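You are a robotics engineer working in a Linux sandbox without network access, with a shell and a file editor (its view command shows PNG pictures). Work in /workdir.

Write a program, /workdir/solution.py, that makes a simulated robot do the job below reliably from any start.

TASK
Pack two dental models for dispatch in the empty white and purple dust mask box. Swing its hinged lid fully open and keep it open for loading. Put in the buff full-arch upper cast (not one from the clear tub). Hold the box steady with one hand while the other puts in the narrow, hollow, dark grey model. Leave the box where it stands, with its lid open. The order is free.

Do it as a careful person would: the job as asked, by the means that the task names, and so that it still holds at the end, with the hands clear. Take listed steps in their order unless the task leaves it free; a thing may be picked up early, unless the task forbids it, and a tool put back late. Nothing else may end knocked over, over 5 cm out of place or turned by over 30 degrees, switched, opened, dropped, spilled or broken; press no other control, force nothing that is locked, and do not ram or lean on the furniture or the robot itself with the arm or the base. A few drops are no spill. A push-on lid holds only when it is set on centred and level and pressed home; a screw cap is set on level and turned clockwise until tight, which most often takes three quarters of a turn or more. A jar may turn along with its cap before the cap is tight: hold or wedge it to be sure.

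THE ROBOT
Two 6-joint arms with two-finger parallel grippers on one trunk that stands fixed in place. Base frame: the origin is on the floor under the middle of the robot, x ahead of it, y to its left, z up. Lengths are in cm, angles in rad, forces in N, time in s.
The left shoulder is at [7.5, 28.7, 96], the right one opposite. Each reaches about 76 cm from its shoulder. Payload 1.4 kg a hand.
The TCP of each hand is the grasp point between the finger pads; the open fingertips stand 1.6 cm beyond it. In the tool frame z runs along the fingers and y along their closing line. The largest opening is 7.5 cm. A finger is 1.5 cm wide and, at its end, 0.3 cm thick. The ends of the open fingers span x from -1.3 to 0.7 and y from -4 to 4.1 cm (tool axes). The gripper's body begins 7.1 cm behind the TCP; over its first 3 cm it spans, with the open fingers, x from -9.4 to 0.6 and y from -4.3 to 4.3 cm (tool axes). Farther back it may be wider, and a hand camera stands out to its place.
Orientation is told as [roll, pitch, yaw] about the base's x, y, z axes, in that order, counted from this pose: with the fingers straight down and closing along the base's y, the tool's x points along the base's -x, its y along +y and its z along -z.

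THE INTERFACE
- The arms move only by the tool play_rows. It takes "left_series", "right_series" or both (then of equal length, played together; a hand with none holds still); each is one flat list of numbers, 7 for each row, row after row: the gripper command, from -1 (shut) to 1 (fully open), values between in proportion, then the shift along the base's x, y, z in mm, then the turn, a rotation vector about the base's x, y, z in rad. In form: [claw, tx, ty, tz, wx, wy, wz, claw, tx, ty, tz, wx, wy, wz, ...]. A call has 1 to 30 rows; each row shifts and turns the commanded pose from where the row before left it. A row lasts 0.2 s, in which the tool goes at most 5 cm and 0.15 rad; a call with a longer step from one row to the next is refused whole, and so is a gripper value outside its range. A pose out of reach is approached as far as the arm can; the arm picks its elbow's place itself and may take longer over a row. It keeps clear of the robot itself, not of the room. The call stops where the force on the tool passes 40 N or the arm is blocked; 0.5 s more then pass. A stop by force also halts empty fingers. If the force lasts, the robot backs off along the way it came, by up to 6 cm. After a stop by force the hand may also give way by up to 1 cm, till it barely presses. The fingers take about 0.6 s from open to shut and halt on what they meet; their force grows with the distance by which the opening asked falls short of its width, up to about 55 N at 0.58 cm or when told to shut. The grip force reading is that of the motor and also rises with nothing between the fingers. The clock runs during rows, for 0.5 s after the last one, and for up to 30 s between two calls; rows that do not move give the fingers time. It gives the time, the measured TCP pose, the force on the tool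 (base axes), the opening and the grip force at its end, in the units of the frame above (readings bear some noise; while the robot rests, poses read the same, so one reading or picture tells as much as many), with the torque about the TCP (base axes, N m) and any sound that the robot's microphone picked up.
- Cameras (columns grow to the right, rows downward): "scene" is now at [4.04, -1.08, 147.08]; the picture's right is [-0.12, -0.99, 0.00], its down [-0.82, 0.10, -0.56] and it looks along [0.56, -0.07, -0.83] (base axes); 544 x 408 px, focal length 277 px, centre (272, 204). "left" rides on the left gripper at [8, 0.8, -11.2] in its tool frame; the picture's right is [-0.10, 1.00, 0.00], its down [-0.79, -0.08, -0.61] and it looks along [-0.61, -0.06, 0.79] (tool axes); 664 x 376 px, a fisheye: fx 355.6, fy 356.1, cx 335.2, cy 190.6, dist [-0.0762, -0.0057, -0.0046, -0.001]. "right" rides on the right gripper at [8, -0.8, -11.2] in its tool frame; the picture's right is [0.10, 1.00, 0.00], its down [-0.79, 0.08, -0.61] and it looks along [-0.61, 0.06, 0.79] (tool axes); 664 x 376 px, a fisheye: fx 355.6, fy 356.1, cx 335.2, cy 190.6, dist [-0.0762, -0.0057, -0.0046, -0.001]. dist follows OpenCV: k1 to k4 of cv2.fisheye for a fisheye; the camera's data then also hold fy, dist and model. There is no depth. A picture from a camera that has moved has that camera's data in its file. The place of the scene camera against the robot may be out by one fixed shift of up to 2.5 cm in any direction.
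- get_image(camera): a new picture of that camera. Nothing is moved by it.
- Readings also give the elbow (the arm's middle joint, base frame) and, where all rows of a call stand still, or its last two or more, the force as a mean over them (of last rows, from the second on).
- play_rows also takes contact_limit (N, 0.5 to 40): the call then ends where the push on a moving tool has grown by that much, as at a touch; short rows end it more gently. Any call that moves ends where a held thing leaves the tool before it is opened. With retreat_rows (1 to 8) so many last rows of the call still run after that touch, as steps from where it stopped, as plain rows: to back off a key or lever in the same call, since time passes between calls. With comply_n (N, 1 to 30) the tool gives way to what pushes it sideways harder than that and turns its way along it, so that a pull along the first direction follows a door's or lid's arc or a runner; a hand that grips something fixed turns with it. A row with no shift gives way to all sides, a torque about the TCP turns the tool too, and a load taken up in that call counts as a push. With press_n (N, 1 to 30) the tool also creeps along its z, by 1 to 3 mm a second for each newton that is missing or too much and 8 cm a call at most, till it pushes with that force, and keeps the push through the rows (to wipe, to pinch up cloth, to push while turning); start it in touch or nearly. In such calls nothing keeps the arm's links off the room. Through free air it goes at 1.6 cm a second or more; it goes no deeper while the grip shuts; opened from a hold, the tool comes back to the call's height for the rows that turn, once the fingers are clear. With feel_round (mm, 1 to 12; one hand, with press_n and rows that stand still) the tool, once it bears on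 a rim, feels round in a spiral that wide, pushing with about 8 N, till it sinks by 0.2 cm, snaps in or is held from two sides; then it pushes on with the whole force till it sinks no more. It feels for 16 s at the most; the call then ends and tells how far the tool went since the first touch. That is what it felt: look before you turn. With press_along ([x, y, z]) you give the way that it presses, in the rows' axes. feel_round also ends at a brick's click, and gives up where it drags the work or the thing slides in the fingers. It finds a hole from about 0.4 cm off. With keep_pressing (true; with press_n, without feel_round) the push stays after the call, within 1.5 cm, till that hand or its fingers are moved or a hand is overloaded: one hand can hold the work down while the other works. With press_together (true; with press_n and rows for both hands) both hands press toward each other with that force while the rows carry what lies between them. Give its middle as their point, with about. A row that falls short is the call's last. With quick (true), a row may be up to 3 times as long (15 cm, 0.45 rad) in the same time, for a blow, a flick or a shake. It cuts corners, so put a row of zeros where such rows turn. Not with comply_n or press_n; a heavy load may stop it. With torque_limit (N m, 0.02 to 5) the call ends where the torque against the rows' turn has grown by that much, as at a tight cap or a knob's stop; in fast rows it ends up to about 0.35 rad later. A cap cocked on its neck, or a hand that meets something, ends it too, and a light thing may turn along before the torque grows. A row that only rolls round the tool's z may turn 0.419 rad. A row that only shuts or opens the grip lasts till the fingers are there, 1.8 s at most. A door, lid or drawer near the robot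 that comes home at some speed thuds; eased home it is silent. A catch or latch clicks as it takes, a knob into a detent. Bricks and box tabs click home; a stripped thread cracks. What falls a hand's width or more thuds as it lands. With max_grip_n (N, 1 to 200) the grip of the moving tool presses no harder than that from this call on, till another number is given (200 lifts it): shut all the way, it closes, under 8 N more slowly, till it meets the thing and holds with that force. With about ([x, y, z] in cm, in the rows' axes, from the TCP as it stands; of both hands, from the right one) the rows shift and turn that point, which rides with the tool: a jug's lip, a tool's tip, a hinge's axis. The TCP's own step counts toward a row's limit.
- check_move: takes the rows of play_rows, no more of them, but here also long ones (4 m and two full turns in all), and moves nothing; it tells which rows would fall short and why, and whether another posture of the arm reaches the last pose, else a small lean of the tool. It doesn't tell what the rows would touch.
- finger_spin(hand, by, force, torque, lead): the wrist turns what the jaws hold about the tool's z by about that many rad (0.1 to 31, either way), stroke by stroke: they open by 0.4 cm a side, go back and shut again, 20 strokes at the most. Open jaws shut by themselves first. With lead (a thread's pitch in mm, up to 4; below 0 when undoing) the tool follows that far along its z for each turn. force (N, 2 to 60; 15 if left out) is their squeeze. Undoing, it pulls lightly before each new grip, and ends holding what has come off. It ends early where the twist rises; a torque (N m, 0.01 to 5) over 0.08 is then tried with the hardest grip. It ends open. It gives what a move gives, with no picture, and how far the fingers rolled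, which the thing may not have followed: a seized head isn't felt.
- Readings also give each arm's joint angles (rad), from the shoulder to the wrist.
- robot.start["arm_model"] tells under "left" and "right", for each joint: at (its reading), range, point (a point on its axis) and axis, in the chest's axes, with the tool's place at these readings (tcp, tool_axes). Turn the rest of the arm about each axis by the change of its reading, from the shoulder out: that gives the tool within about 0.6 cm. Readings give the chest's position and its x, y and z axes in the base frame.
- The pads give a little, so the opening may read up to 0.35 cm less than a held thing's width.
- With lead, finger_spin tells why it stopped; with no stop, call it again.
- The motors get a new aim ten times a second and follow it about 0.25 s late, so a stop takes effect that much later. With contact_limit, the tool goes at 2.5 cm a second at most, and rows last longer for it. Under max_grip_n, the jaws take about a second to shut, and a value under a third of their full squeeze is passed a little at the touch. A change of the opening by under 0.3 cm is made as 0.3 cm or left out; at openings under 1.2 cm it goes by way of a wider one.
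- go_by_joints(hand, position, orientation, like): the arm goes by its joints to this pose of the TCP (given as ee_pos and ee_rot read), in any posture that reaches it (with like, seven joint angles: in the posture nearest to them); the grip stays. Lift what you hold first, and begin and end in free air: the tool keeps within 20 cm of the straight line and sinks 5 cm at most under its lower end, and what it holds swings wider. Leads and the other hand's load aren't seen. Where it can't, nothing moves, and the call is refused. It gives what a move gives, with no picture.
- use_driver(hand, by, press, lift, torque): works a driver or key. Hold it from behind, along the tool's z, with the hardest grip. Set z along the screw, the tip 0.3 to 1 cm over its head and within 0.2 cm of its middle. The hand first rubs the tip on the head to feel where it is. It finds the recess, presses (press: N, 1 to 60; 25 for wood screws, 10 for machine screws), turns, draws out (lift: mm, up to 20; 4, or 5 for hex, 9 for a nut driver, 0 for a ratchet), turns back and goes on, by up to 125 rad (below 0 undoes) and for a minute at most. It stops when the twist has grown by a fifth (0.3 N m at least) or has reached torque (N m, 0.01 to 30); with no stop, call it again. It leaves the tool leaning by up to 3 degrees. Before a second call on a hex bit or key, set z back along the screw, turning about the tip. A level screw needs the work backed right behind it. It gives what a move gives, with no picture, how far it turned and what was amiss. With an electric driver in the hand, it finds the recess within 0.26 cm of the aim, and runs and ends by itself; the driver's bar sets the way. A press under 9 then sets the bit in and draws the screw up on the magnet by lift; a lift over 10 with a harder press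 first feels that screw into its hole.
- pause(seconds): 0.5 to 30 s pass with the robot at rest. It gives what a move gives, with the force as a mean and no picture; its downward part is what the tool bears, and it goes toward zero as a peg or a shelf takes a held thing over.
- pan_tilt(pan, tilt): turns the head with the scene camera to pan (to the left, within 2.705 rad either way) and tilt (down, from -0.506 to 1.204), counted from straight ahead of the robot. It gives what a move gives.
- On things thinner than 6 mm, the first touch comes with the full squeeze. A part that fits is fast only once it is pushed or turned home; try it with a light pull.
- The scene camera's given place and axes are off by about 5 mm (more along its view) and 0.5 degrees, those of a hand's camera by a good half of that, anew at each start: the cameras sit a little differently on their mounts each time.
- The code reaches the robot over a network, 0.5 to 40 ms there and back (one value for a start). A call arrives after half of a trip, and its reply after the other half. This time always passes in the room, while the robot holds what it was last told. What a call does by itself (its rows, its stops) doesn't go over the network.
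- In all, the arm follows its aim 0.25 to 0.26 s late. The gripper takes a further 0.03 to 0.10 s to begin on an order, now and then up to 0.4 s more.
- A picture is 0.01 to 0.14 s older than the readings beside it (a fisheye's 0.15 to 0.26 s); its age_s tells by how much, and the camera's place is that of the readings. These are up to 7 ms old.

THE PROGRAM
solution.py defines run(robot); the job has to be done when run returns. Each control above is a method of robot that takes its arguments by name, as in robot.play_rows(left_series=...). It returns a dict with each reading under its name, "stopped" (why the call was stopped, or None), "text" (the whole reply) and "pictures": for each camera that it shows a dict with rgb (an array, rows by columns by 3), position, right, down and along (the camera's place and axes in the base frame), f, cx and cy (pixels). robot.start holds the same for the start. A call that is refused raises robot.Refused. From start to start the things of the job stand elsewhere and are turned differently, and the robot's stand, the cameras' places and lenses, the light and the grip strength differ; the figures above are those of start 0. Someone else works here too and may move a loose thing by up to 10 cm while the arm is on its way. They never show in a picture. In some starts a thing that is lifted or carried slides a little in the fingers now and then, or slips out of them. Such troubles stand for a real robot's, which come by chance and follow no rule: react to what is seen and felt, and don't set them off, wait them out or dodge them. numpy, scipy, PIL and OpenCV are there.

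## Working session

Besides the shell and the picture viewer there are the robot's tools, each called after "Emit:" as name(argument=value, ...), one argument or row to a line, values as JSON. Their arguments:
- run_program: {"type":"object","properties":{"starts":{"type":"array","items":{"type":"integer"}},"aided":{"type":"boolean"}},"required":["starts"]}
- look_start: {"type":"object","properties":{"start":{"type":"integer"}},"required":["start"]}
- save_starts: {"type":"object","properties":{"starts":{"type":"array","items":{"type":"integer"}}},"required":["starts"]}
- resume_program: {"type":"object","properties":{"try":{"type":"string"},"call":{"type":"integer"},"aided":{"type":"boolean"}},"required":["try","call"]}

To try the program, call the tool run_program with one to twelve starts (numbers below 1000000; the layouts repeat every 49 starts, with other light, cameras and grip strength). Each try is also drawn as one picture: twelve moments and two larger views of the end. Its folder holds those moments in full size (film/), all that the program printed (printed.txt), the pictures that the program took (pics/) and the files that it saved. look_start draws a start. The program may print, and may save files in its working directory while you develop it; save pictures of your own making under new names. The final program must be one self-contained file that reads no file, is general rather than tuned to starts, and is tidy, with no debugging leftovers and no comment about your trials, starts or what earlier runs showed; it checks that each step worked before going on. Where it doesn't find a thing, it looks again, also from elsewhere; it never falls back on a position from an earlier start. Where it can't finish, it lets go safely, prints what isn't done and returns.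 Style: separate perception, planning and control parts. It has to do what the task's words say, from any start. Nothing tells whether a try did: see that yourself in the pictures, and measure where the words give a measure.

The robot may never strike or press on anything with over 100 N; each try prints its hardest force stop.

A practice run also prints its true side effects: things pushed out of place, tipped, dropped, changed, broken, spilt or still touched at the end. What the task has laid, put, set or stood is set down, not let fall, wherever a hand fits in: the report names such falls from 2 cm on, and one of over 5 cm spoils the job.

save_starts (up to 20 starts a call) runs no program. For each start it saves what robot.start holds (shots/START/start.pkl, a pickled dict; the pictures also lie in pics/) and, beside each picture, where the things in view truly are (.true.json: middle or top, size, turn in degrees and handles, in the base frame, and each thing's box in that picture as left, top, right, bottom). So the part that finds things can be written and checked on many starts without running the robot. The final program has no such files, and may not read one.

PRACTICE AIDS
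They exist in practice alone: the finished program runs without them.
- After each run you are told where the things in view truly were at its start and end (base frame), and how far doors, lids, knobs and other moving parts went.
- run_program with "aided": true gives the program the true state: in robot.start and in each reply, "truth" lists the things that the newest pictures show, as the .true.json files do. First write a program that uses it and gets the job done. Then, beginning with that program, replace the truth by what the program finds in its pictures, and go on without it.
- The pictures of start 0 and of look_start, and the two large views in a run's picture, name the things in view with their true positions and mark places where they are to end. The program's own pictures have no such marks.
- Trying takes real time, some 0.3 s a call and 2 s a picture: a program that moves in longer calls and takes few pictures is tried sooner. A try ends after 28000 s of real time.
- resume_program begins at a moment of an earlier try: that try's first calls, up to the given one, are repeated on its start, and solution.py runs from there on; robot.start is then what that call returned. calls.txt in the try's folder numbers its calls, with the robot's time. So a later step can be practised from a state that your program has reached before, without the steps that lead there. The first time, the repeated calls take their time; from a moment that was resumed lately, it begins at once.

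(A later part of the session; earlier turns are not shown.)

```bash
cd /workdir && sed -n 330,640p src/c_plan.py
```

```text
            pose, slope, overlap = lean_on_edge(point, normal, axes, depth)
            away = normal * np.cos(slope)[:, None] + UP * np.sin(slope)[:, None]
            press = unit(points[OTHER[side]] - point)
            cost = cost + overlap + shortfall((EDGES[edges[side]][2] - 0.7) * (1 - np.abs(own[side][:, 0])), 1.0, 0.1)
            if edges[side] == "hinge":
                press = unit(press - UP * down[:, None])
                cost += shortfall(slope, 0.2, 0.0) + shortfall(angle_between(press, -away), 0.3, 0.65) + 0.3 * down ** 2
            else:
                cost += shortfall(slope, 0.2 if by_ends else 0.27, 0.1) + shortfall(angle_between(press + 0.1 * UP, -away), 0.42, 0.75)
            if by_ends:
                last_slope = lean_on_edge(point, normal, about(0, angle) @ axes, depth)[1]
                cost += shortfall(HALF_WIDTH - point[:, 1], 6.0, 3.0) + shortfall(np.maximum(slope, last_slope), 0.22, 0.6)
            contacts[side] = Contact(pose, point, press, away, LIFT_GAIN[pair])
            lids = np.concatenate([0 * angle, angle / 2, angle])
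            poses = compose(room.box.pose, stacked([shifted(contacts[side].following(0.0, share * angle), press * 0.2)
                                                    for share in (0, 0.5, 1)]))
            cost += over_poses(room.cost(side, poses, 0.0, 0.9, 0.3, hand_cloud(0.0, 1.3), lids,
                                         {"walls": -3.5, "lid": -3.5}), len(rows))
            entry = shifted(pose, 1.2 * away - 1.4 * press)
            cost += 0.5 * room.reach(side, compose(room.box.pose, entry))[1]
            bulks.append(arm_bulk(side, posture(side, poses), 0.0))
        cost += over_poses(shortfall(apart(*bulks), 3.5, 1.5), len(rows))
        return cost, lambda total: Crack(pair, {side: Contact(first(c.pose), c.point[0], c.press[0], c.away[0], c.gain)
                                                for side, c in contacts.items()}, float(angle[0]), total)

    low, high = [0.4] + 2 * ([-1, 0.6, 0] + AXES_LOW), [0.8] + 2 * ([1, 3, 1.6] + AXES_HIGH)
    return best_of([Search(partial(trial, pair, order), low, high, rng)
                    for pair in (ACROSS, ACROSS, ENDWISE) for order in (1, -1)], 70)


@dataclass(frozen=True)
class Stroke:
    """A fingertip's way under the lid (box frame), with the poses at which it comes in and leaves."""
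    side: str
    entry: tuple
    poses: list
    leave: tuple
    angle: float
    cost: float


def under_lid(axes, spot, angle):
    """Shut fingers whose tip lies over a spot of the lid and that just touch its underside.

    Gives the pose in the box's frame, and how far the fingers would wedge against the lid's edges.
    """
    lid = lid_pose(angle)
    axes = transposed(lid[1]) @ axes
    place = np.pad(spot, ((0, 0), (0, 1))) - turned(axes, TIP)
    fingers = hand_cloud(0.0, 0.5)
    x, y, z = coordinates((place, axes), fingers.centres[fingers.centres[:, 2] > -3.6])
    beyond = np.maximum(np.maximum(np.abs(x) - HALF_LENGTH, -y - LID_DEPTH), 0)
    top = (z - 2.5 * beyond).max(1)
    wedge = (z - 0.6 * beyond).max(1) - top
    return compose(lid, (place - UP * top[:, None], axes)), wedge


def plan_stroke(room, rng):
    """One fingertip swings the lid as far toward its stop as it can."""
    room = replace(room, arms=None)
    begin, full = room.box.lid, LID_STOP + 0.16

    def way(rows, side, count):
        shares = np.linspace(0, 1, count)[:, None]
        angles = begin + shares * (rows[:, 0] - begin)
        values = (rows[:, 1:6] + shares[..., None] * (rows[:, 6:11] - rows[:, 1:6])).reshape(-1, 5)
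        axes = about(2, -room.box.yaw) @ room.axes(side, room.box.middle, values[:, 2:])
        return *under_lid(axes, values[:, :2], angles.ravel()), angles.ravel(), values[:, :2]

    def trial(rows, side):
        count = len(rows)
        poses, wedge, angles, spots = way(rows, side, 5)
        inset = np.minimum(HALF_LENGTH - np.abs(spots[:, 0]), spots[:, 1] + LID_DEPTH)
        cost = shortfall(wedge, 0.05, 1.2) + shortfall(inset, 1.9, 0.9) + shortfall(-spots[:, 1], 6.5, 3.5)
        cost += 0.002 * spots[:, 0] ** 2
        cost += room.cost(side, compose(room.box.pose, poses), 0.0, 1.0, 0.4, hand_cloud(0.0, 1.3), angles, {"lid": -3.6})
        ends = np.r_[:count, 4 * count:5 * count]
        clear = poses[0][ends] - 1.2 * lid_pose(angles[ends])[1][..., 2], poses[1][ends]
        cost = over_poses(cost, count) + 1.5 * (full - rows[:, 0]) + 0.3 * (rows[:, 0] < full - 0.08)
        cost += over_poses(room.cost(side, compose(room.box.pose, clear), 0.0, 0.7, 0.3, hand_cloud(0.0, 1.3), angles[ends]), count)
        cost += 0.1 * ((rows[:, 6:11] - rows[:, 1:6]) ** 2 * [0.3, 0.3, 1, 1, 1]).sum(1)

        def result(total):
            steps = way(rows, side, 3 + int((rows[0, 0] - begin) / 0.07))[0]
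            return Stroke(side, (clear[0][0], clear[1][0]), list(zip(*steps)), (clear[0][1], clear[1][1]), rows[0, 0], total)

        return cost, result

    low = [min(begin + 0.35, full - 0.01)] + 2 * ([-8.5, -8.5] + AXES_LOW)
    high = [full] + 2 * ([8.5, -3.5] + AXES_HIGH)
    steady = rng.uniform(low, high, (400, 11))
    steady[:, 6:] = steady[:, 1:6]
    return best_of([Search(lambda rows, side=side: trial(rows, side), low, high, rng, seeds=[half])
                    for side in SIDES for half in (steady[:200], steady[200:])], 40)


# ---------------------------------------------------------------- the models

@dataclass(frozen=True)
class Transfer:
    """A pick in the thing's frame, the thing's pose in the tool's frame, and a place in the box's frame."""
    pick: Move
    held: tuple
    width: float
    place: Move
    fall: float
    cost: float
    row: np.ndarray


def way_out(axes, upright):
    """A direction between straight back and straight up that runs along the pads."""
    direction = UP * upright[:, None] - axes[..., 2] * (1 - upright[:, None])
    return unit(direction - axes[..., 1] * (direction * axes[..., 1]).sum(-1, keepdims=True))


def pad_margin(pose, points):
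    """How far pairs of points lie inside the outline of the pads."""
    x, _, z = np.moveaxis(carried(inverse(pose), points), -1, 0)
    low, high, _ = finger_section(z)
    return np.min([FINGER[0, 0] - z, 0.75 * (x - low), high - x], axis=(0, 2))


SLIDE = 1.0
PICK_LOW, PICK_HIGH = AXES_LOW + [-1.2, -1.4, 0, 0], AXES_HIGH + [1.0, 0.8, 1, 1]
PLACE_LOW, PLACE_HIGH = AXES_LOW + [-7.5, -3.0, 0.1, 0], AXES_HIGH + [7.5, 3.0, 4.5, 1]


def picking(room, side, shape, rows):
    """Grasps of a thing: their cost, the move, the thing's pose in the hand once gripped, and its width there.

    The fingers reach down to the bench, so that a thing that slides in them is still held.
    """
    thing = room.things[shape]
    axes = room.axes(side, thing[0], rows[:, :3])
    ends = carried(thing, shape.grips)
    spans = ends[:, 1] - ends[:, 0]
    alike = axes[..., 1] @ unit(spans).T
    index = np.minimum(rows[:, 6] * len(spans), len(spans) - 1).astype(int)
    span = spans[index] * np.sign(alike[np.arange(len(rows)), index])[:, None]
    middle = ends[index].mean(1)
    spot = PAD_SPOT + np.stack([rows[:, 3], 0 * rows[:, 3], rows[:, 4]], 1)
    pose = middle - turned(axes, spot), axes
    hand = hand_cloud(shape.gap, 1.2)
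    cost = shortfall(pad_margin(pose, ends[index]), 0.8, 0.1) + shortfall(pad_margin(pose, ends[index] - SLIDE * UP), 0.15, -0.5)
    cost += shortfall(coordinates(pose, hand.centres)[2].min(1) - BENCH_Z, 0.1, -0.1)
    swing = np.cross(unit(span), axes[..., 1])
    cost += shortfall(angle_between(span, axes[..., 1]), 0.03, 0.45) + 0.08 * np.linalg.norm(middle - thing[0], axis=1)
    turn = rotation(swing)
    held = compose(inverse(pose), (middle + turned(turn, thing[0] - middle), turn @ thing[1]))
    out = way_out(axes, rows[:, 5])
    poses = stacked([shifted(pose, out * step) for step in (0, 2.0, 4.5)])
    cost += over_poses(room.cost(side, poses, shape.gap, 0.85, 0.4, hand, touch={"bench": -2.5}), len(rows))
    return cost + shortfall(out[:, 2], 0.8, 0.4), Move(pose, out), held, np.linalg.norm(span, axis=1)


def placing(room, side, shape, held, gap, rows):
    """Ways to set a held thing down in the box: their cost, the move, and how far the thing then settles."""
    room = room.without(shape)
    centre = carried(room.box.pose, np.pad(rows[:, 3:5], ((0, 0), (0, 1))))
    axes = room.axes(side, centre, rows[:, :3])
    turn = axes @ held[1]
    centre[:, 2] += CARD + rows[:, 5] - (turn[:, 2] @ shape.skin.T).min(1)
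    pose = centre - turned(axes, held[0]), axes
    out = way_out(axes, rows[:, 6])
    steps = (0, 2.0, 4.5, 8.0)
    cost = over_poses(room.cost(side, stacked([shifted(pose, out * step) for step in steps]), gap, 1.0, 0.4,
                                hand_cloud(gap, 1.1)), len(rows))
    skin = stacked([(centre + out * step, turn) for step in steps])
    cloud = Cloud(shape.skin, np.zeros(1, np.float32))
    gaps = room.gaps(skin, cloud)
    gaps.pop("bench")
    x, y, z = coordinates(compose(inverse(room.box.pose), skin), shape.skin)
    gaps["walls"] = corner_distance(np.minimum(HALF_LENGTH - np.abs(x), HALF_WIDTH - np.abs(y)) - CARD, z - RIM)
    cost += over_poses(crowding(gaps, 1.0, 0.35), len(rows))
    fall = centre[:, 2] - BENCH_Z - CARD - Shape.MIDDLE
    cost += 0.15 * fall + 1.5 * shortfall(fall, 1.2, 3.8) + 0.4 * np.clip(fall - 1.2, 0, 3)
    cost += 0.2 * (1 - turn[:, 2, 2]) + 0.8 * turn[:, 2, 1] ** 4
    settled = room.gaps((centre - UP * fall[:, None], turn), cloud)
    cost += sum(0.8 * np.clip(0.6 - settled[other].min(1), 0, 1.2) for other in room.things)
    return cost + shortfall(out[:, 2], 0.7, 0.4), Move(pose, out), fall


def release_gap(held_gap):
    return min(np.ceil(2 * (held_gap + 0.8)) / 2, FULL_GAP)


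def in_frame(frame, move):
    """The first of many moves, seen from a frame."""
    return Move(first(move.pose), move.out[0]).on(inverse(frame))


def plan_transfer(room, side, shape, rng, end=0, earlier=None):
    """A grasp of a thing together with its place in the box, toward one end of it (1 or -1) where that is wished.

    An earlier plan, if there is one, joins the search.
    """
    gap = release_gap(np.linalg.norm(np.diff(shape.grips[0], axis=0)) + 0.3)

    def trial(rows):
        pick_cost, pick, held, width = picking(room, side, shape, rows[:, :7])
        place_cost, place, fall = placing(room, side, shape, held, gap, rows[:, 7:])
        cost = pick_cost + place_cost
        if end:
            cost += 0.12 * np.abs(end * rows[:, 10] - 5.0) + 0.4 * np.maximum(2.5 - end * rows[:, 10], 0)
        return cost, lambda total: Transfer(in_frame(room.things[shape], pick), first(held), float(width[0]),
                                            in_frame(room.box.pose, place), float(fall[0]), total, rows[0])

    def search(seeds):
        low, high = PICK_LOW + PLACE_LOW, PICK_HIGH + PLACE_HIGH
        return Search(trial, low, high, rng, 48, [np.clip(seeds, low, high)])

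    searches = []
    for low, high in ((-2.0, 0.0), (0.0, 2.0)):
        bounds = (PICK_LOW[:2] + [low] + PICK_LOW[3:], PICK_HIGH[:2] + [high] + PICK_HIGH[3:])
        grasps = Search(lambda rows: picking(room, side, shape, rows), *bounds, rng).advance(10).rows
        for _ in range(2):
            seeds = np.hstack([grasps.repeat(4, 0), rng.uniform(PLACE_LOW, PLACE_HIGH, (4 * len(grasps), 7))])
            searches.append(search(seeds))
    if earlier:
        scales = np.linspace(0, 0.25, 200)[:, None]
        searches.append(search(earlier.row + scales * rng.normal(size=(200, len(earlier.row)))))
    return best_of(searches, 50)


# ---------------------------------------------------------------- steadying the box

@dataclass(frozen=True)
class Hold:
    """A pinch of a wall, or with no gap a press on its rim (box frame)."""
    move: Move
    gap: float
    cost: float


def plan_holds(room, side, rng, needed):
    """The best pinch and presses on each free wall, best first, keeping out of a needed space (balls)."""

    def judged(name, rows, pose, gap, cost, touch):
        pose = compose(room.box.pose, pose)
        out = way_out(pose[1], rows[:, -1]) if gap else np.broadcast_to(UP, pose[0].shape)
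        poses = stacked([shifted(pose, out * step) for step in (0, 2.0, 4.0)])
        cost = cost + over_poses(room.cost(side, poses, gap, 0.9, 0.4, hand_cloud(gap, 1.1), touch=touch), len(rows))
        cost += shortfall(EDGES[name][2] * (1 - np.abs(rows[:, 0])), 2.0, 0.8)
        intrusion = np.maximum(4 - apart(arm_bulk(side, posture(side, pose), gap), needed), 0)
        return cost + 0.3 * intrusion, lambda _: Hold(in_frame(room.box.pose, Move(pose, out)), gap, float(cost[0]))

    def pinch(name, rows):
        point = edge_point(name, rows[:, 0] * EDGES[name][2]) - UP * rows[:, 1:2] - EDGES[name][0] * CARD / 2
        axes = about(2, -room.box.yaw) @ room.axes(side, carried(room.box.pose, point), rows[:, 2:5])
        askew = np.arccos(np.abs(axes[..., 1] @ EDGES[name][0]).clip(0, 1))
        cost = shortfall(askew, 0.0, 0.13) + shortfall(rows[:, 1], 1.0, 0.3)
        return judged(name, rows, (point - turned(axes, PAD_SPOT), axes), PINCH_GAP, cost, None)

    def press(name, sign, rows):
        point = edge_point(name, rows[:, 0] * EDGES[name][2]) - UP * CARD
        axes = about(2, -room.box.yaw) @ room.axes(side, carried(room.box.pose, point), rows[:, 2:5])
        pose, slope, cost = lean_on_edge(point, sign * EDGES[name][0], axes, rows[:, 1])
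        return judged(name, rows, pose, 0.0, cost + shortfall(slope, 1.0, 0.75) + 5, {"walls": -3.5})

    trials = [trial for name in ("front", "head", "foot")
              for trial in (partial(pinch, name), partial(press, name, 1), partial(press, name, -1))]
    searches = [Search(trial, [-1, 0.3] + AXES_LOW + [0], [1, 2.0] + AXES_HIGH + [1], rng, 40).advance(60) for trial in trials]
    return [search.result() for search in sorted(searches, key=lambda search: search.cost)]


@dataclass(frozen=True)
class Roles:
    """The hand that carries a thing and its plan, and how the other hand steadies the box, if it does."""
    side: str
    transfer: Transfer
    hold: Hold = None

    @property
    def cost(self):
        return self.transfer.cost + (self.hold.cost if self.hold else 0)


def plan_roles(room, shape, rng, steadied, end=0):
    """Share out the work of putting a thing into the box."""
    best = None
    for side in sorted(SIDES, key=lambda side: np.linalg.norm(room.things[shape][0] - SHOULDER[side])):
        alone = plan_transfer(room, side, shape, rng, end)
        holds = [None]
        if steadied:
            needed = arm_bulk(side, posture(side, alone.place.on(room.box.pose).pose), shape.gap)
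            holds = plan_holds(room, OTHER[side], rng, needed)[:4]
        for hold in holds:
            roles = Roles(side, alone, hold)
            if best and roles.cost > best.cost - 0.5:
                continue
            if hold:
                roles = Roles(side, plan_transfer(room.holding(OTHER[side], hold), side, shape, rng, end, alone), hold)
            best = roles if best is None or roles.cost < best.cost else best
        if best.cost < 1.5:
            break
    return best


def bars_the_holder(room, roles, shape, rng):
    """Whether the arm that takes a thing would be in the other's way to its hold."""
    side, holder = roles.side, OTHER[roles.side]
    picking_arm = posture(side, roles.transfer.pick.on(room.things[shape]).pose), shape.gap
    goal = posture(holder, roles.hold.move.on(room.box.pose).at(4.5))
    room = replace(room, arms={**room.arms, side: picking_arm})
    return plan_path(room, holder, room.arms[holder][0], goal, roles.hold.gap, rng)[1] > 1.0
```

```bash
cd /workdir && cat src/a_geom.py
```

```text
"""Pack two dental models into the dust mask box.

The lid lies flush on the box, so one hand backs the box while a finger of the other drags the
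lid's edge up; a fingertip then swings the lid to its stop. The cast is set down inside, and the
dark model follows while the other hand pinches the box by its wall.

Parts: geometry, perception, planning, control, and the job that joins them.
Lengths are in cm and angles in rad. A pose is a pair (position, rotation matrix).
"""
from dataclasses import dataclass, replace
from functools import cached_property, lru_cache, partial

import cv2
import numpy as np
from scipy import ndimage
from scipy.linalg import block_diag
from scipy.spatial import ConvexHull
from scipy.spatial.transform import Rotation

# =====================================================================================
# Geometry: the arms, the hand and the things of the job
# =====================================================================================

SIDES = ("left", "right")
OTHER = {"left": "right", "right": "left"}
JOINT_SIGN = {"left": -1.0, "right": 1.0}
SHOULDER = {"left": np.array([6.0, 30.0, 96.0]), "right": np.array([6.0, -30.0, 96.0])}
SHOULDER_OFFSET, UPPER_ARM, FOREARM, WRIST_LINK = 2.0, 26.4, 25.225, 7.4
FOREARM_CRANK, FOREARM_BEND = 6.0, 1.811
WRIST_IN_TOOL = np.array([-4.4, 0.0, -16.63])
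JOINT_LOW = np.array([-2.583, -1.536, 0.035, -1.536, 0.035, -2.059])
JOINT_HIGH = np.array([3.019, 2.059, 3.054, 1.536, 3.107, 2.059])
FINGERS_DOWN = np.diag([-1.0, 1.0, -1.0])
TRUNK_FRONT, TRUNK_HALF_WIDTH, TRUNK_TOP = 15.5, 42.0, 108.0
FULL_GAP = 7.5
TIP = np.array([-0.4, 0.0, 1.65])
LENS = np.array([8.0, 0.0, -11.2])
LENS_TILT = 0.657
UP = np.array([0.0, 0.0, 1.0])

# Sections through one finger: tool z, least and greatest tool x, thickness.
FINGER = np.array([[1.65, -1.1, 0.3, 0.35], [0.0, -2.6, 0.4, 0.7], [-2.0, -4.4, 0.55, 1.15],
                   [-4.0, -6.7, 0.7, 2.0], [-5.5, -9.6, 0.8, 2.7], [-7.2, -9.8, 0.9, 2.8]])

BENCH_Z = 74.0
HALF_LENGTH, HALF_WIDTH, RIM, CARD = 9.25, 4.6, 6.8, 0.13
LID_DEPTH = 2 * HALF_WIDTH
LID_STOP = np.radians(110)


def unit(v):
    v = np.asarray(v, float)
    return v / np.maximum(np.linalg.norm(v, axis=-1, keepdims=True), 1e-9)


def rotation(vector):
    """Matrices for rotation vectors of any leading shape."""
    vector = np.asarray(vector, float)
    return Rotation.from_rotvec(vector.reshape(-1, 3)).as_matrix().reshape(vector.shape + (3,))


def turn_between(first_axes, second_axes):
    return Rotation.from_matrix(second_axes @ transposed(first_axes)).as_rotvec()


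def about(axis, angle):
    """Matrices that turn by the given angles about coordinate axis 0, 1 or 2."""
    angle = np.asarray(angle, float)
    matrix = np.zeros(angle.shape + (3, 3))
    i, j = (axis + 1) % 3, (axis + 2) % 3
    matrix[..., axis, axis] = 1
    matrix[..., i, i] = matrix[..., j, j] = np.cos(angle)
    matrix[..., j, i] = np.sin(angle)
    matrix[..., i, j] = -np.sin(angle)
    return matrix


def turned(matrix, vector):
    return (matrix @ np.asarray(vector, float)[..., None])[..., 0]


def transposed(matrix):
    return np.swapaxes(matrix, -1, -2)


def compose(outer, inner):
    return outer[0] + turned(outer[1], inner[0]), outer[1] @ inner[1]


def inverse(pose):
    back = transposed(pose[1])
    return -turned(back, pose[0]), back


def carried(pose, points):
    """Points given in the frame of a pose (or of many poses), seen from outside it."""
    return points @ transposed(pose[1]).astype(points.dtype) + pose[0][..., None, :].astype(points.dtype)


def tip_of(pose):
    return pose[0] + turned(pose[1], TIP)


def wrapped(angle):
    return (angle + np.pi) % (2 * np.pi) - np.pi


def tool_axes(heading, lean, sway, roll):
    """Tool axes that lean outward along a heading, sway to its side and roll about the fingers."""
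    return about(2, heading) @ about(1, -np.asarray(lean)) @ about(0, sway) @ FINGERS_DOWN @ about(2, roll)


def joints_for(side, pose):
    """Joint angles for tool poses, or as near as the arm gets, and how many cm it could still stretch."""
    position, axes = pose
    sign = JOINT_SIGN[side]
    wrist = position + axes @ WRIST_IN_TOOL - SHOULDER[side]
    heading = np.arctan2(wrist[..., 1], wrist[..., 0])
    cos, sin = np.cos(heading)[..., None], np.sin(heading)[..., None]
    outward = axes[..., 0, :] * cos + axes[..., 1, :] * sin
    across = axes[..., 1, :] * cos - axes[..., 0, :] * sin
    pitch = np.arctan2(axes[..., 2, 2], outward[..., 2])
    out = np.hypot(wrist[..., 0], wrist[..., 1]) - SHOULDER_OFFSET - WRIST_LINK * np.cos(pitch)
    up = wrist[..., 2] - WRIST_LINK * np.sin(pitch)
    spare, slope = UPPER_ARM + FOREARM - np.hypot(out, up), np.arctan2(up, out)
    span = UPPER_ARM + FOREARM - np.maximum(spare, 0.2)
    excess = UPPER_ARM ** 2 - FOREARM ** 2
    at_shoulder = np.arccos(np.clip((span ** 2 + excess) / (2 * UPPER_ARM * span), -1, 1))
    at_wrist = np.arccos(np.clip((span ** 2 - excess) / (2 * FOREARM * span), -1, 1))
    lift = np.pi / 2 - slope - at_shoulder
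    elbow = FOREARM_BEND - lift - slope + at_wrist
    joints = np.stack([sign * heading, lift, elbow, np.pi / 2 - lift - elbow - pitch,
                       np.pi / 2 - sign * np.arcsin(np.clip(across[..., 2], -1, 1)),
                       sign * np.arctan2(across[..., 0], across[..., 1])], -1)
    return joints, spare


def posture(side, pose):
    return joints_for(side, pose)[0]


def arm_chain(side, joints):
    """The tool pose at these joint angles, and the points and directions along the arm."""
    q = np.moveaxis(np.asarray(joints, float), -1, 0)
    sign = JOINT_SIGN[side]
    plane = about(2, sign * q[0])
    outward, across = plane[..., 0], plane[..., 1]

    def rising(angle):
        return outward * np.cos(angle)[..., None] + UP * np.sin(angle)[..., None]

    pitch = np.pi / 2 - q[1] - q[2] - q[3]
    elbow = SHOULDER[side] + SHOULDER_OFFSET * outward + UPPER_ARM * rising(np.pi / 2 - q[1])
    knuckle = elbow + FOREARM * rising(FOREARM_BEND - q[1] - q[2])
    wrist = knuckle + WRIST_LINK * rising(pitch)
    axes = tool_axes(sign * q[0], pitch + np.pi / 2, -sign * (q[4] - np.pi / 2), sign * q[5])
    links = dict(shoulder=SHOULDER[side], elbow=elbow, crank=elbow + FOREARM_CRANK * rising(np.pi - q[1] - q[2]),
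                 knuckle=knuckle, wrist=wrist, across=across, back=rising(pitch + np.pi / 2))
    return (wrist - axes @ WRIST_IN_TOOL, axes), links


def pose_at(side, joints):
    return arm_chain(side, joints)[0]


def jacobian(side, joints):
    """How the TCP shifts and turns with each joint."""
    (place, axes), (places, turns) = pose_at(side, joints), pose_at(side, joints + 1e-4 * np.eye(6))
    return 1e4 * np.hstack([places - place, turn_between(axes, turns)]).T


ARM_RADII = np.array([4.2, 4.2, 4.4, 4.4] + [4.2] * 7)


def arm_balls(link):
    """Centres of the balls (of ARM_RADII) that cover the wrist motors, the forearm and the elbow."""
    wrist, knuckle, elbow = link["wrist"], link["knuckle"], link["elbow"]
    return np.stack([wrist + 4 * link["back"], wrist + 7.5 * link["back"],
                     knuckle + 3.5 * link["across"], knuckle - 3.5 * link["across"],
                     (wrist + knuckle) / 2 + 2 * link["back"]]
                    + [knuckle + share * (link["crank"] - knuckle) for share in (0.25, 0.5, 0.75, 1.0)]
                    + [elbow, elbow + (link["shoulder"] - elbow) / 4], -2)


def finger_section(z):
    return [np.interp(-z, -FINGER[:, 0], FINGER[:, k]) for k in (1, 2, 3)]


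def outline(low, high, z, spacing):
    """Points round a rectangle in a plane of constant z, corners included."""
    xs, ys = (np.linspace(a, b, int(np.ceil((b - a) / spacing)) + 1) for a, b in zip(low, high))
    return [(x, y, z) for x in xs for y in ys if x in xs[[0, -1]] or y in ys[[0, -1]]]


@dataclass(frozen=True)
class Cloud:
    """Balls in the frame of a tool or thing; those of no radius are points on its surface."""
    centres: np.ndarray
    radii: np.ndarray

    @staticmethod
    def of(balls):
        balls = np.array(balls, np.float32)
        return Cloud(balls[:, :3], balls[:, 3])

    def part(self, keep):
        return Cloud(self.centres[keep], self.radii[keep])

    def joined(self, points):
        return Cloud(np.vstack([self.centres, np.float32(points)]), np.pad(self.radii, (0, len(points))))


@lru_cache(maxsize=None)
def hand_cloud(gap, spacing=0.9):
    """The hand's surface, padded more the farther it lies from the fingertips."""
    points = []
    for z in np.linspace(FINGER[0, 0], FINGER[-2, 0], int(7.2 / spacing) + 1):
        low, high, thick = finger_section(z)
        step = spacing * (1.0 if z > -2 else 1.5)
        if gap < 0.5:
            points += outline((low, -thick - gap / 2), (high, thick + gap / 2), z, step)
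        else:
            finger = outline((low, gap / 2), (high, gap / 2 + thick), z, step)
            points += finger + [(x, -y, z) for x, y, z in finger]
    for z in (-7.2, -9.4):
        points += outline((-9.5, -4.4), (0.7, 4.4), z, 1.7 * spacing)
    balls = [(*point, 0.04 * max(-point[2], 0)) for point in points]
    balls += [(x, 0, -8.6, 1.8) for x in (-7.5, -4.4, -1.3)] + [(-8, 0, -10.5, 2.6)]
    balls += [(-4.4, 0, z, 3.8) for z in (-11, -13.5, -16, -18.5)]
    balls += [(x, 0, -13, 1.4) for x in np.arange(-1, 7, 1.5)]
    balls += [(8.3, y, -12.5, 2.3) for y in (-0.8, 0.8)]
    return Cloud.of(balls)


@lru_cache(maxsize=None)
def hand_bulk(gap):
    """A few large balls that cover the hand."""
    finger = [(-0.8, 0.6, 1.3), (-1.7, -1.8, 2.3), (-1.4, -4.6, 2.5), (-5, -4.8, 2.8)]
    return Cloud.of([(x, sign * (gap / 2 + 0.3), z, radius) for x, z, radius in finger for sign in (-1, 1)]
                    + [(x, y, -8, 3.1) for x in (-7.4, -1.6) for y in (-2.2, 2.2)]
                    + [(-4.4, 0, -12.5, 3.6), (-4.4, 0, -17, 3.6), (2.5, 0, -13, 1.8), (5.5, 0, -13, 1.8),
                       (8.3, 0, -12.5, 2.7)])


def arm_bulk(side, joints, gap):
    """The centres and radii of large balls round an arm and its hand."""
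    pose, link = arm_chain(side, joints)
    hand = hand_bulk(gap)
    return np.concatenate([carried(pose, hand.centres), arm_balls(link)], -2), np.concatenate([hand.radii, ARM_RADII])


def coordinates(pose, points):
    """The x, y and z of points carried by many poses, each as an array of poses by points."""
    position, axes = pose
    moved = (np.float32(axes).reshape(-1, 3) @ np.float32(points).T).reshape(len(position), 3, -1)
    moved += np.float32(position)[..., None]
    return moved[:, 0], moved[:, 1], moved[:, 2]


def corner_distance(*beyond):
    """Signed distance to a solid, from how far a point lies beyond each of its perpendicular faces."""
    return np.sqrt(sum(np.maximum(part, 0) ** 2 for part in beyond)) + np.minimum(np.maximum.reduce(beyond), 0)


class Field:
    """Signed distances to a solid, kept on a grid that leaves room all round it."""

    def __init__(self, solid, corner, step):
        outside, inside = (ndimage.distance_transform_edt(part) for part in (~solid, solid))
        self.values = np.float32(step * np.where(solid, 0.5 - inside, outside - 0.5))
        self.corner, self.step = corner, step

    def __call__(self, *point):
        cells = (np.clip((value - float(low)) / self.step + 0.5, 0, count - 1).astype(np.intp)
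                 for value, low, count in zip(point, self.corner, self.values.shape))
        return self.values[tuple(cells)]


class Shape:
    """A dental model as outlines stacked on one another, with the pairs of places where it can be gripped.

    Its frame lies in its middle, with z up as it usually stands.
    """
    MIDDLE = 1.3

    def __init__(self, name, levels, outlines, grips, gap):
        self.name, self.gap = name, gap
        outlines = np.array(outlines, float)
        heights = np.broadcast_to(np.array(levels)[:, None, None], outlines.shape[:2] + (1,))
        self.corners = np.concatenate([outlines, heights - self.MIDDLE], -1)
        halves = (self.corners + np.roll(self.corners, 1, axis=1)) / 2
        self.skin = np.concatenate([self.corners, halves]).reshape(-1, 3)
        self.grips = np.array(grips, float) - [0, 0, self.MIDDLE]
        self.field = self._field()
        self.rests = self._rests()

    def _field(self, step=0.2, reach=7.0):
        count = int(2 * reach / step) + 1
        solid = np.zeros((count,) * 3, np.uint8)
        levels = self.corners[:, 0, 2]
        for layer, z in zip(solid, np.linspace(-reach, reach, count)):
            if levels[0] - step / 2 <= z <= levels[-1] + step / 2:
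                ring = np.apply_along_axis(lambda values: np.interp(z, levels, values), 0, self.corners[..., :2])
                cv2.fillPoly(layer, [np.round((ring + reach) / step).astype(np.int32)], 1)
        return Field(solid.T > 0, [-reach] * 3, step)

    def _rests(self):
        """The ways it can lie on a level top, as poses over that top; the usual one comes first."""
        faces = ConvexHull(self.skin).equations
        downs = []
        for face in faces[np.argsort(-faces[:, 3])]:
            if (-face[3] * faces[:, :3] @ face[:3] + faces[:, 3]).max() < 0.03:
                if all(face[:3] @ down < 0.9 for down in downs + [-UP]):
                    downs.append(face[:3])
        turns = [Rotation.align_vectors([-UP], [down])[0].as_matrix() for down in [-UP] + downs]
        return [(-UP * (self.skin @ turn[2]).min(), turn) for turn in turns]


CAST = Shape("buff cast", (0, 1.5, 2.7), [
    [(-1.0, 2.9), (0.7, 2.4), (1.7, 1.6), (2.6, 0.1), (3.0, -1.8), (2.75, -3.0), (2.2, -2.8),
     (1.4, -1.6), (0.2, -1.7), (-1.0, -2.4), (-1.8, -2.1), (-2.8, -0.8), (-2.6, 0.6), (-2.0, 1.8)],
    [(-0.6, 2.2), (0.7, 2.1), (1.7, 1.55), (2.5, 0.2), (3.1, -1.4), (3.0, -2.85), (2.2, -2.9),
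     (1.5, -1.7), (0.1, -1.4), (-1.1, -2.0), (-2.0, -1.9), (-2.6, -1.3), (-2.3, 0.2), (-1.6, 1.6)],
    [(-0.4, 1.5), (0.4, 1.2), (1.4, 0.7), (2.15, 0.0), (2.7, -1.6), (3.1, -2.9), (2.65, -3.0),
     (2.2, -1.1), (0.4, 0.0), (-1.2, -1.1), (-1.8, -1.5), (-2.0, -1.4), (-1.6, 0.1), (-1.0, 1.2)]],
    grips=[[(-2.7, -0.9, 1.3), (2.5, 0.3, 1.3)], [(-2.3, -1.55, 1.3), (2.1, 1.0, 1.3)],
           [(-1.8, -2.1, 1.3), (1.6, 1.65, 1.3)], [(0.0, 0.6, 0.0), (0.0, 0.6, 2.7)]], gap=FULL_GAP)

MODEL = Shape("dark model", (0, 1.2, 2.85), [
    [(-0.55, 3.35), (1.05, 3.25), (0.9, 1.4), (0.85, 0.6), (0.9, -0.45),
     (1.4, -3.2), (0.1, -3.5), (-1.0, -1.3), (-1.4, 0.6), (-1.1, 2.5)],
    [(-1.0, 3.7), (1.35, 3.6), (1.1, 1.9), (1.0, 0.9), (1.2, -0.4),
     (1.8, -3.1), (0.0, -3.3), (-1.2, -1.2), (-1.5, 0.6), (-1.3, 2.6)],
    [(0.1, 4.0), (1.6, 3.2), (0.8, 2.05), (0.95, 0.6), (1.4, -0.6),
     (2.1, -2.6), (0.8, -3.1), (0.1, -1.7), (-0.6, 0.3), (-0.9, 2.7)]],
    grips=[[(-1.45, 0.4, 1.35), (1.05, 0.7, 1.35)], [(-1.3, 2.5, 1.35), (1.15, 2.45, 1.35)],
           [(-0.7, -2.05, 1.35), (1.5, -1.4, 1.35)], [(0.0, 0.5, 0.0), (0.0, 0.5, 2.85)]], gap=5.0)


@dataclass(frozen=True)
class Box:
    """The box on the bench. Its frame: x along it, y from the lid's free edge to the hinge, z up."""
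    x: float
    y: float
    yaw: float
    lid: float = 0.0

    @property
    def pose(self):
        return np.array([self.x, self.y, BENCH_Z]), about(2, self.yaw)

    @property
    def middle(self):
        return np.array([self.x, self.y, BENCH_Z + RIM / 2])


def lid_pose(angle):
    """The lid in the box's frame. Its own y runs from -LID_DEPTH to the hinge, its z out of its top."""
    angle = np.asarray(angle, float)
    return np.broadcast_to([0.0, HALF_WIDTH, RIM], angle.shape + (3,)), about(0, -angle)


def walls_distance(x, y, z):
    """Distance to the box's walls, in the box's frame."""
    ring = corner_distance(np.abs(x) - (HALF_LENGTH - CARD / 2), np.abs(y) - (HALF_WIDTH - CARD / 2))
    return corner_distance(np.abs(ring) - CARD / 2, z - RIM)


def lid_distance(x, y, z):
    """Distance to the lid, in the lid's frame."""
    return corner_distance(np.abs(x) - HALF_LENGTH, np.abs(y + HALF_WIDTH) - HALF_WIDTH, np.abs(z - CARD / 2) - CARD / 2)
```

```bash
cd /workdir && cat lg.sh && ls runs | tail -15 && cat dev/hooks.py && ./lg.sh 030_start85 'follow|gap' 170 | tail -40
```

```text
#!/bin/bash
# lg.sh run [pattern-to-drop]
sed -E 's/ \([0-9]+s\)$//; s/TRUE /T/g; s/  +/ /g; s/\[ /[/g; s/sight_/s_/; s/plan_/p_/; s/\.0([], ])/\1/g' runs/$1/log.txt | grep -Ev "${2:- follow |lift|p_transfer|p_holds}" | cut -c1-${3:-210}
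029_start82
029_start83
029_start99
030_start108
030_start109
030_start110
030_start49
030_start68
030_start71
030_start73
030_start84
030_start85
030_start86
030_start87
030_start88

# ---- dev hooks
import pickle,time,traceback
np.set_printoptions(precision=2,suppress=True,linewidth=200)
LOG=open('log.txt','w');G={'n':0,'truth':{},'calls':0,'job':None}
def log(*a):
    _print(f"[{G['calls']}]",*a,file=LOG);LOG.flush()
def _truth(o):
    for t in o.get('truth') or []: G['truth'][t['name']]=t
class _Robot:
    def __init__(s,r): s.r=r;s.start=r.start;s.Refused=r.Refused;_truth(r.start)
    def __getattr__(s,n):
        def f(**k):
            o=getattr(s.r,n)(**k);G['calls']+=1;_truth(o)
            ex=[l for l in o.get('text','').split('\n') if l and not l.startswith(('time','left','right','chest','head','truth'))]
            ex+=[l for l in o.get('text','').split('\n') if 'short' in l and l not in ex]
            if n=='play_rows' and (ex or o['stopped']): log('  NOTE',str(ex)[:300],o['stopped'])
            if G.get('watch') and n=='play_rows': log('   lift',tb(),G['truth']['dust mask box']['centre'][2],o['left_ee_pos'],o['right_ee_pos'])
            if n=='get_image':
                G['n']+=1;c=k['camera'];j=G['job']
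                pickle.dump(dict(cam=o['pictures'][c],name=c,read={k:v for k,v in j.body.reading.items() if k not in('pictures','truth')},truth=dict(G['truth']),
                  box=None if j.box is None else (j.box.x,j.box.y,j.box.yaw,j.box.lid),head=(j.head_offset.shift,j.head_offset.turn),bias={h:(b.overall,b.local,b.covariance) for h,b in j.body.biases.items()},mounts=j.body.mounts,things={k.name:v for k,v in j.things.items()}),open(f"snap{G['n']:02d}_{c}.pkl",'wb'))
            return o
        return f
def tb():
    b=G['truth'].get('dust mask box');l=G['truth'].get('dust mask box lid')
    return f"TRUE {b['centre'][:2]} {b['yaw']} t{b['tilt']} lid {l['now']}" if b and l else ''
def fb(b): return f"box {b.x:.1f} {b.y:.1f} {np.degrees(b.yaw):.0f} lid {np.degrees(b.lid):.0f}"
def fo(j,h): return f"{np.degrees(j.body.biases[h].local).round(1)}"
def wrap(owner,name,after):
    old=getattr(owner,name) if owner else globals()[name]
    def new(*a,**k):
        t=time.time();r=old(*a,**k);m=after(r,*a,**k)
        if m: log(name,m,f'({time.time()-t:.0f}s)')
        return r
    setattr(owner,name,new) if owner else globals().__setitem__(name,new)
_fit=BoxFitter.fit
def fit(s,*a,**k):
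    r=_fit(s,*a,**k);G.setdefault('fits',[]).append(r);return r
BoxFitter.fit=fit
def lastfits():
    F=G.pop('fits',[]);F=sorted(F,key=lambda s:-s.support*s.share)[:2];return ' '.join(f'<{f.support:.0f} {f.share:.2f} l{np.degrees(f.box.lid):.0f}>' for f in F)
def tt(shape):
    t=G['truth'].get({CAST:'buff upper cast',MODEL:'hollow printed model'}[shape]);return f"TRUE {t['centre']} {t['yaw']} t{t['tilt']}" if t else ''
def fp(p): return f"{p[0].round(1)} {np.degrees(np.arctan2(p[1][1,0],p[1][0,0])):.0f} up{p[1][2,2]:.1f}"
def fth(j): return ' '.join(k.name[0]+fp(p) for k,p in j.things.items())
wrap(Worker,'calibrate',lambda r,j:f"{fb(j.box)} {tb()} L{fo(j,'left')} R{fo(j,'right')} H{j.head_offset.shift} {lastfits()} "+fth(j))
wrap(Worker,'survey',lambda r,j:f"#{G['n']} {fb(j.box)} {tb()} {lastfits()} {fth(j)} | {tt(CAST)} {tt(MODEL)}")
wrap(Worker,'sight_box',lambda r,j,side,*a,**k:f"#{G['n']} {side[0]} {fb(j.box)} {tb()} {fo(j,side)} d{pose_at(side,j.body.joints(side))[0]-pose_at(side,j.body.read_joints(side)+G.get('pb',{}).get(side,0))[0]} {lastfits()}")
wrap(Worker,'sight_thing',lambda r,j,side,shape,*a:f"#{G['n']} {side[0]} {r} {fp(j.things[shape]) if r else ''} {tt(shape)}")
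wrap(Worker,'sight_closely',lambda r,j,side,shape,*a:f"#{G['n']} {side[0]} {r} {fp(j.things[shape]) if r else ''} {tt(shape)}")
wrap(Worker,'sight_in_box',lambda r,j,side,shape,*a:f"#{G['n']} {side[0]} {r} {fp(j.things[shape]) if r else ''} {tt(shape)} {tb()} {lastfits()}")
wrap(None,'plan_roles',lambda r,room,shape,*a:f"{shape.name} {r.side[0]} {r.cost:.1f} "+(f"{'pinch' if r.hold.gap else 'press'} {r.hold.cost:.1f}" if r.hold else ''))
wrap(Job,'steady',lambda r,j,*a:tb())
_print=print
def print(*a): log('PRINT',*a,lastfits(),tb());_print(*a)
JL=[]
_pl=Body._play
def pl(s,rows,**k):
    q0={h:s.read_joints(h) for h in rows}
    try: _pl(s,rows,**k)
    finally:
        for h in rows: JL.append((G['calls'],h,q0[h],s.arms[h].aim.copy(),s.read_joints(h),s.arms[h].heading.copy(),np.zeros(6),len(rows[h])))
Body._play=pl
_cr=Job.crack_lid
def cr(s):
    G['crack']=True
    try: _cr(s)
    finally: G['crack']=False
Job.crack_lid=cr
_fo=Body.follow
def fol(s,ways,pace=3.5,free=True):
    global ROWS_PER_CALL
    G['watch']=G.get('crack') and pace in(.9,.7)
    if G['watch'] and SPLIT: ROWS_PER_CALL=2
    try: _fo(s,ways,pace,free)
    finally: ROWS_PER_CALL=30;G['watch']=False
Body.follow=fol
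SPLIT=False
wrap(None,'plan_path',lambda r,room,side,*a:r[1]>1 and f"{side[0]} cost {r[1]:.1f}")
wrap(None,'plan_look',lambda r,room,side,*a,**k:r[1]>3 and f"{side[0]} cost {r[1]:.1f}")
wrap(None,'plan_crack',lambda c,*a:f"{c.cost:.2f} ang {np.degrees(c.angle):.0f} "+' '.join(f"{k.point[:2].round(1)} b{np.degrees(np.arcsin(k.away[2])):.0f}" for k in c.contacts.values()))
wrap(None,'plan_stroke',lambda c,*a:f"{c.side[0]} {c.cost:.2f} ->{np.degrees(c.angle):.0f}")
for n in('plan_transfer',): wrap(None,n,lambda c,room,side,shape,*a,**k:f"{side[0]} {shape.name} {c.cost:.2f} fall {c.fall:.1f} at {fp(compose(c.place.pose,c.held))}")
wrap(None,'plan_holds',lambda H,*a:' '.join(f"{'pinch' if h.gap else 'press'} {h.cost:.1f} {h.move.pose[0][:2].round()}" for h in H[:3]))
wrap(Body,'set_gap',lambda r,b,gaps,force=200,*a:force<100 and ' '.join(f"{h[0]} gap {b.gap(h)} F {b.reading[h+'_grasp_force']}" for h in gaps))
def _ferr(r,b,ways,pace=0,free=True):
    E={h:tip_of(b.pose(h))-tip_of(pose_at(h,w[-1])) for h,w in ways.items()}
    if VERBOSE or (not free and G.get('crack')) or max(np.linalg.norm(e) for e in E.values())>1.0: return ' '.join(f"{h[0]} {e}" for h,e in E.items())
wrap(Body,'follow',_ferr)
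VERBOSE=False
_de=Worker.descend
def de(s,side,move,*steps):
    E=[];g=Worker.glide
    def gl(j,goals,*a,**k): g(j,goals,*a,**k);E.append(tip_of(j.body.pose(side))-tip_of(goals[side]))
    Worker.glide=gl
    try: _de(s,side,move,*steps)
    finally: Worker.glide=g;log('descend',side[0],' '.join(str(e.round(1)) for e in E))
Worker.descend=de
wrap(Worker,'bear_on',lambda r,j,m,f:' '.join(f"{h[0]} {r[h]:.1f} {tip_of(j.body.pose(h))-tip_of(v.at(r[h]))}" for h,v in m.items()))
_ti=Bias.take_in
def ti(s,*a): G.setdefault('pb',{})[s.side]=s.local;_ti(s,*a)
Bias.take_in=ti
_sg=Body.set_gap
def sg(s,gaps,force=200,rows=2):
    shot=force<100 and SHOTS
    if shot: s.view(*gaps)
    _sg(s,gaps,force,rows)
    if shot: s.view(*gaps);log('  shots',G['n']-1,G['n'],tt(CAST),tt(MODEL))
Body.set_gap=sg
SHOTS=True
_init=Job.__init__
def init(s,r): _init(s,r);G['job']=s
Job.__init__=init
_run=run
def run(robot):
    try: _run(_Robot(robot))
    except Exception:
        log(traceback.format_exc());print(traceback.format_exc()[-600:])
    pickle.dump(JL,open('joints.pkl','wb'))
    log('END',G['job'].body.reading['time'])
wrap(None,'bars_the_holder',lambda r,*a:r and 'STEADY FIRST')
wrap(None,'lid_angle',lambda r,*a:f"{np.degrees(r):.0f}")
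[41] p_roles dark model r 6.8 pinch 3.6
[41] p_transfer r buff cast 6.55 fall 3.7 at [-1. 0.8 5.1] 6 up0.8
[41] p_transfer l buff cast 35.17 fall 4.5 at [2.8 -0.2 5.9] -11 up0.9
[41] p_roles buff cast r 6.6 
[44] s_thing #11 r True [49.8 -28.3 75.3] 28 up1 T[50.1, -28.4, 75.4] 26 t0
[44] p_transfer r buff cast 6.26 fall 3.6 at [-1.1 0.9 5.1] 7 up0.7
[46] s_closely #12 r True [49.5 -28.2 75.4] 28 up1 T[50.1, -28.4, 75.4] 26 t0
[51] descend r [-0.2 -0. -0.1] [0.1 0.1 0.4] [-0.2 -0.1 0.1] [-0.3 -0.1 -0.2] [0.1 -0.1 0. ]
[55] shots 13 14 T[50.1, -28.2, 75.4] 26 t0 T[38.1, 11.7, 75.4] 71 t0
[58] s_box #15 r box 62.1 -0.4 61 lid 110 T[62.2, -0.3] 61 t0 lid 110 [0.1 -1. 2.1 -1.5 0.8 1.9] d[0.06 -0.36 -0.09] <125 0.81 l110>
[64] descend r [0.1 -0. 0.3] [-0. 0.1 0.3] [-0.1 -0. -0.2] [-0.3 -0.3 -0.3] [0.2 0.1 0.3] [-0.1 -0.1 -0.4]
[69] shots 16 17 T[61.4, -0.5, 75.8] 60 t0 T[38.1, 11.7, 75.4] 71 t0
[70] s_in_box #18 r True [61.3 -0.2 75.3] 56 up1 T[61.4, -0.5, 75.8] 60 t0 T[62.1, -0.5] 61 t0 lid 110 <141 0.89 l109>
[72] s_in_box #19 r True [61.4 -0.3 75.3] 58 up1 T[61.4, -0.5, 75.8] 60 t0 T[62.1, -0.5] 61 t0 lid 110 <166 0.79 l109>
[74] survey #20 box 62 -0.6 61 lid 110 T[62.1, -0.5] 61 t0 lid 110 <275 0.83 l109> <274 0.83 l108> d[38. 11.5 75.3] 73 up1 b[61.3 -0.5 75.3] 59 up1 | T[61.4, -0.5, 75.8] 
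[74] p_transfer l dark model 11.90 fall 4.6 at [-6. -0.2 6. ] -14 up0.7
[74] p_holds pinch 0 [-5. -5.] pinch 0.1 [-9. 2.] press 5 [-8. -3.]
[74] p_transfer l dark model 8.47 fall 4 at [5.4 -0.1 5.5] -12 up0.7
[74] p_transfer r dark model 1.74 fall 2.3 at [-5.1 -0.7 3.8] -79 up0.6
[74] p_holds pinch 2.9 [9. -2.] press 5.1 [8. -4.] pinch 3.2 [-9. -2.]
[74] p_transfer r dark model 3.16 fall 2.5 at [-4.8 -0.8 3.9] -83 up0.4
[74] p_transfer r dark model 84.25 fall 6.2 at [-4. -3. 7.6] -110 up0.0
[74] p_roles dark model r 6.1 pinch 2.9
[77] s_thing #21 r True [37.8 11.2 75.3] 71 up1 T[38.1, 11.7, 75.4] 71 t0
[77] p_transfer r dark model 2.86 fall 2.5 at [-4.9 -0.9 3.9] -83 up0.4
[80] s_closely #22 r True [38.3 11.4 75.3] 71 up1 T[38.1, 11.7, 75.4] 71 t0
[85] descend r [0. -0. 0.] [-0.2 -0. -0.2] [-0.1 -0. 0.1] [-0. 0.1 0.2] [-0. -0.1 -0. ]
[89] shots 23 24 T[61.4, -0.5, 75.8] 60 t0 T[38.2, 12.2, 75.5] 77 t0
[92] s_box #25 l box 62 -0.6 61 lid 110 T[62.1, -0.5] 61 t0 lid 110 [1.1 -0.2 0.6 -0.4 3. -0.7] d[-0.08 0.05 -0.15] <97 0.74 l109>
[96] descend l [-0.1 -0. -0.1] [-0.1 0.1 -0.2] [0.3 -0.1 0.5] [0.1 -0.1 0. ]
[99] shots 26 27 T[61.4, -0.5, 75.8] 60 t0 T[38.2, 12.2, 75.5] 77 t0
[100] steady T[61.8, 0] 56 t4 lid 110.0
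[101] NOTE ['right hand out of reach, approached as far as the arm can: row 5 (row 5: the arm would meet the other arm; short by 0.6 cm and 0 rad)'] None
[105] s_box #29 r box 62.2 -0.1 58 lid 110 T[61.9, 0] 56 t4 lid 110 [0.4 -1. 2. -1.6 0.9 2.1] d[0.1 -0.12 0.03] <171 0.65 l109> <60 0.39 l110>
[111] descend r [0.1 -0.2 -0.3] [0.1 0.1 0.3] [-0.4 -0.1 -0.7] [-0.1 0. -0.1] [0.1 0.2 0.1] [0.4 0.3 0.7]
[116] shots 30 31 T[61.1, 0.8, 76.2] 59 t2 T[59.1, -3.3, 76.4] 42 t2
[117] s_in_box #32 r True [60.4 -4.7 75.4] -25 up0.4 T[59.1, -3.3, 76.4] 42 t2 T[61.9, 0.1] 56 t2 lid 110 <60 0.45 l106>
[121] s_in_box #33 r True [58.2 -3.8 75.2] 71 up-0.5 T[59, -3.4, 75.8] 41 t0 T[61.9, 0] 55 t0 lid 110 <130 0.59 l109>
[126] survey #34 box 61.8 -0.1 56 lid 110 T[61.9, 0] 55 t0 lid 110 <234 0.74 l109> <231 0.74 l108> b[61.1 0.1 75.3] 54 up1 d[57.7 -3.7 75.2] 69 up-0.5 | T[61.1, 0.8, 75.8
[126] END 403.5
```

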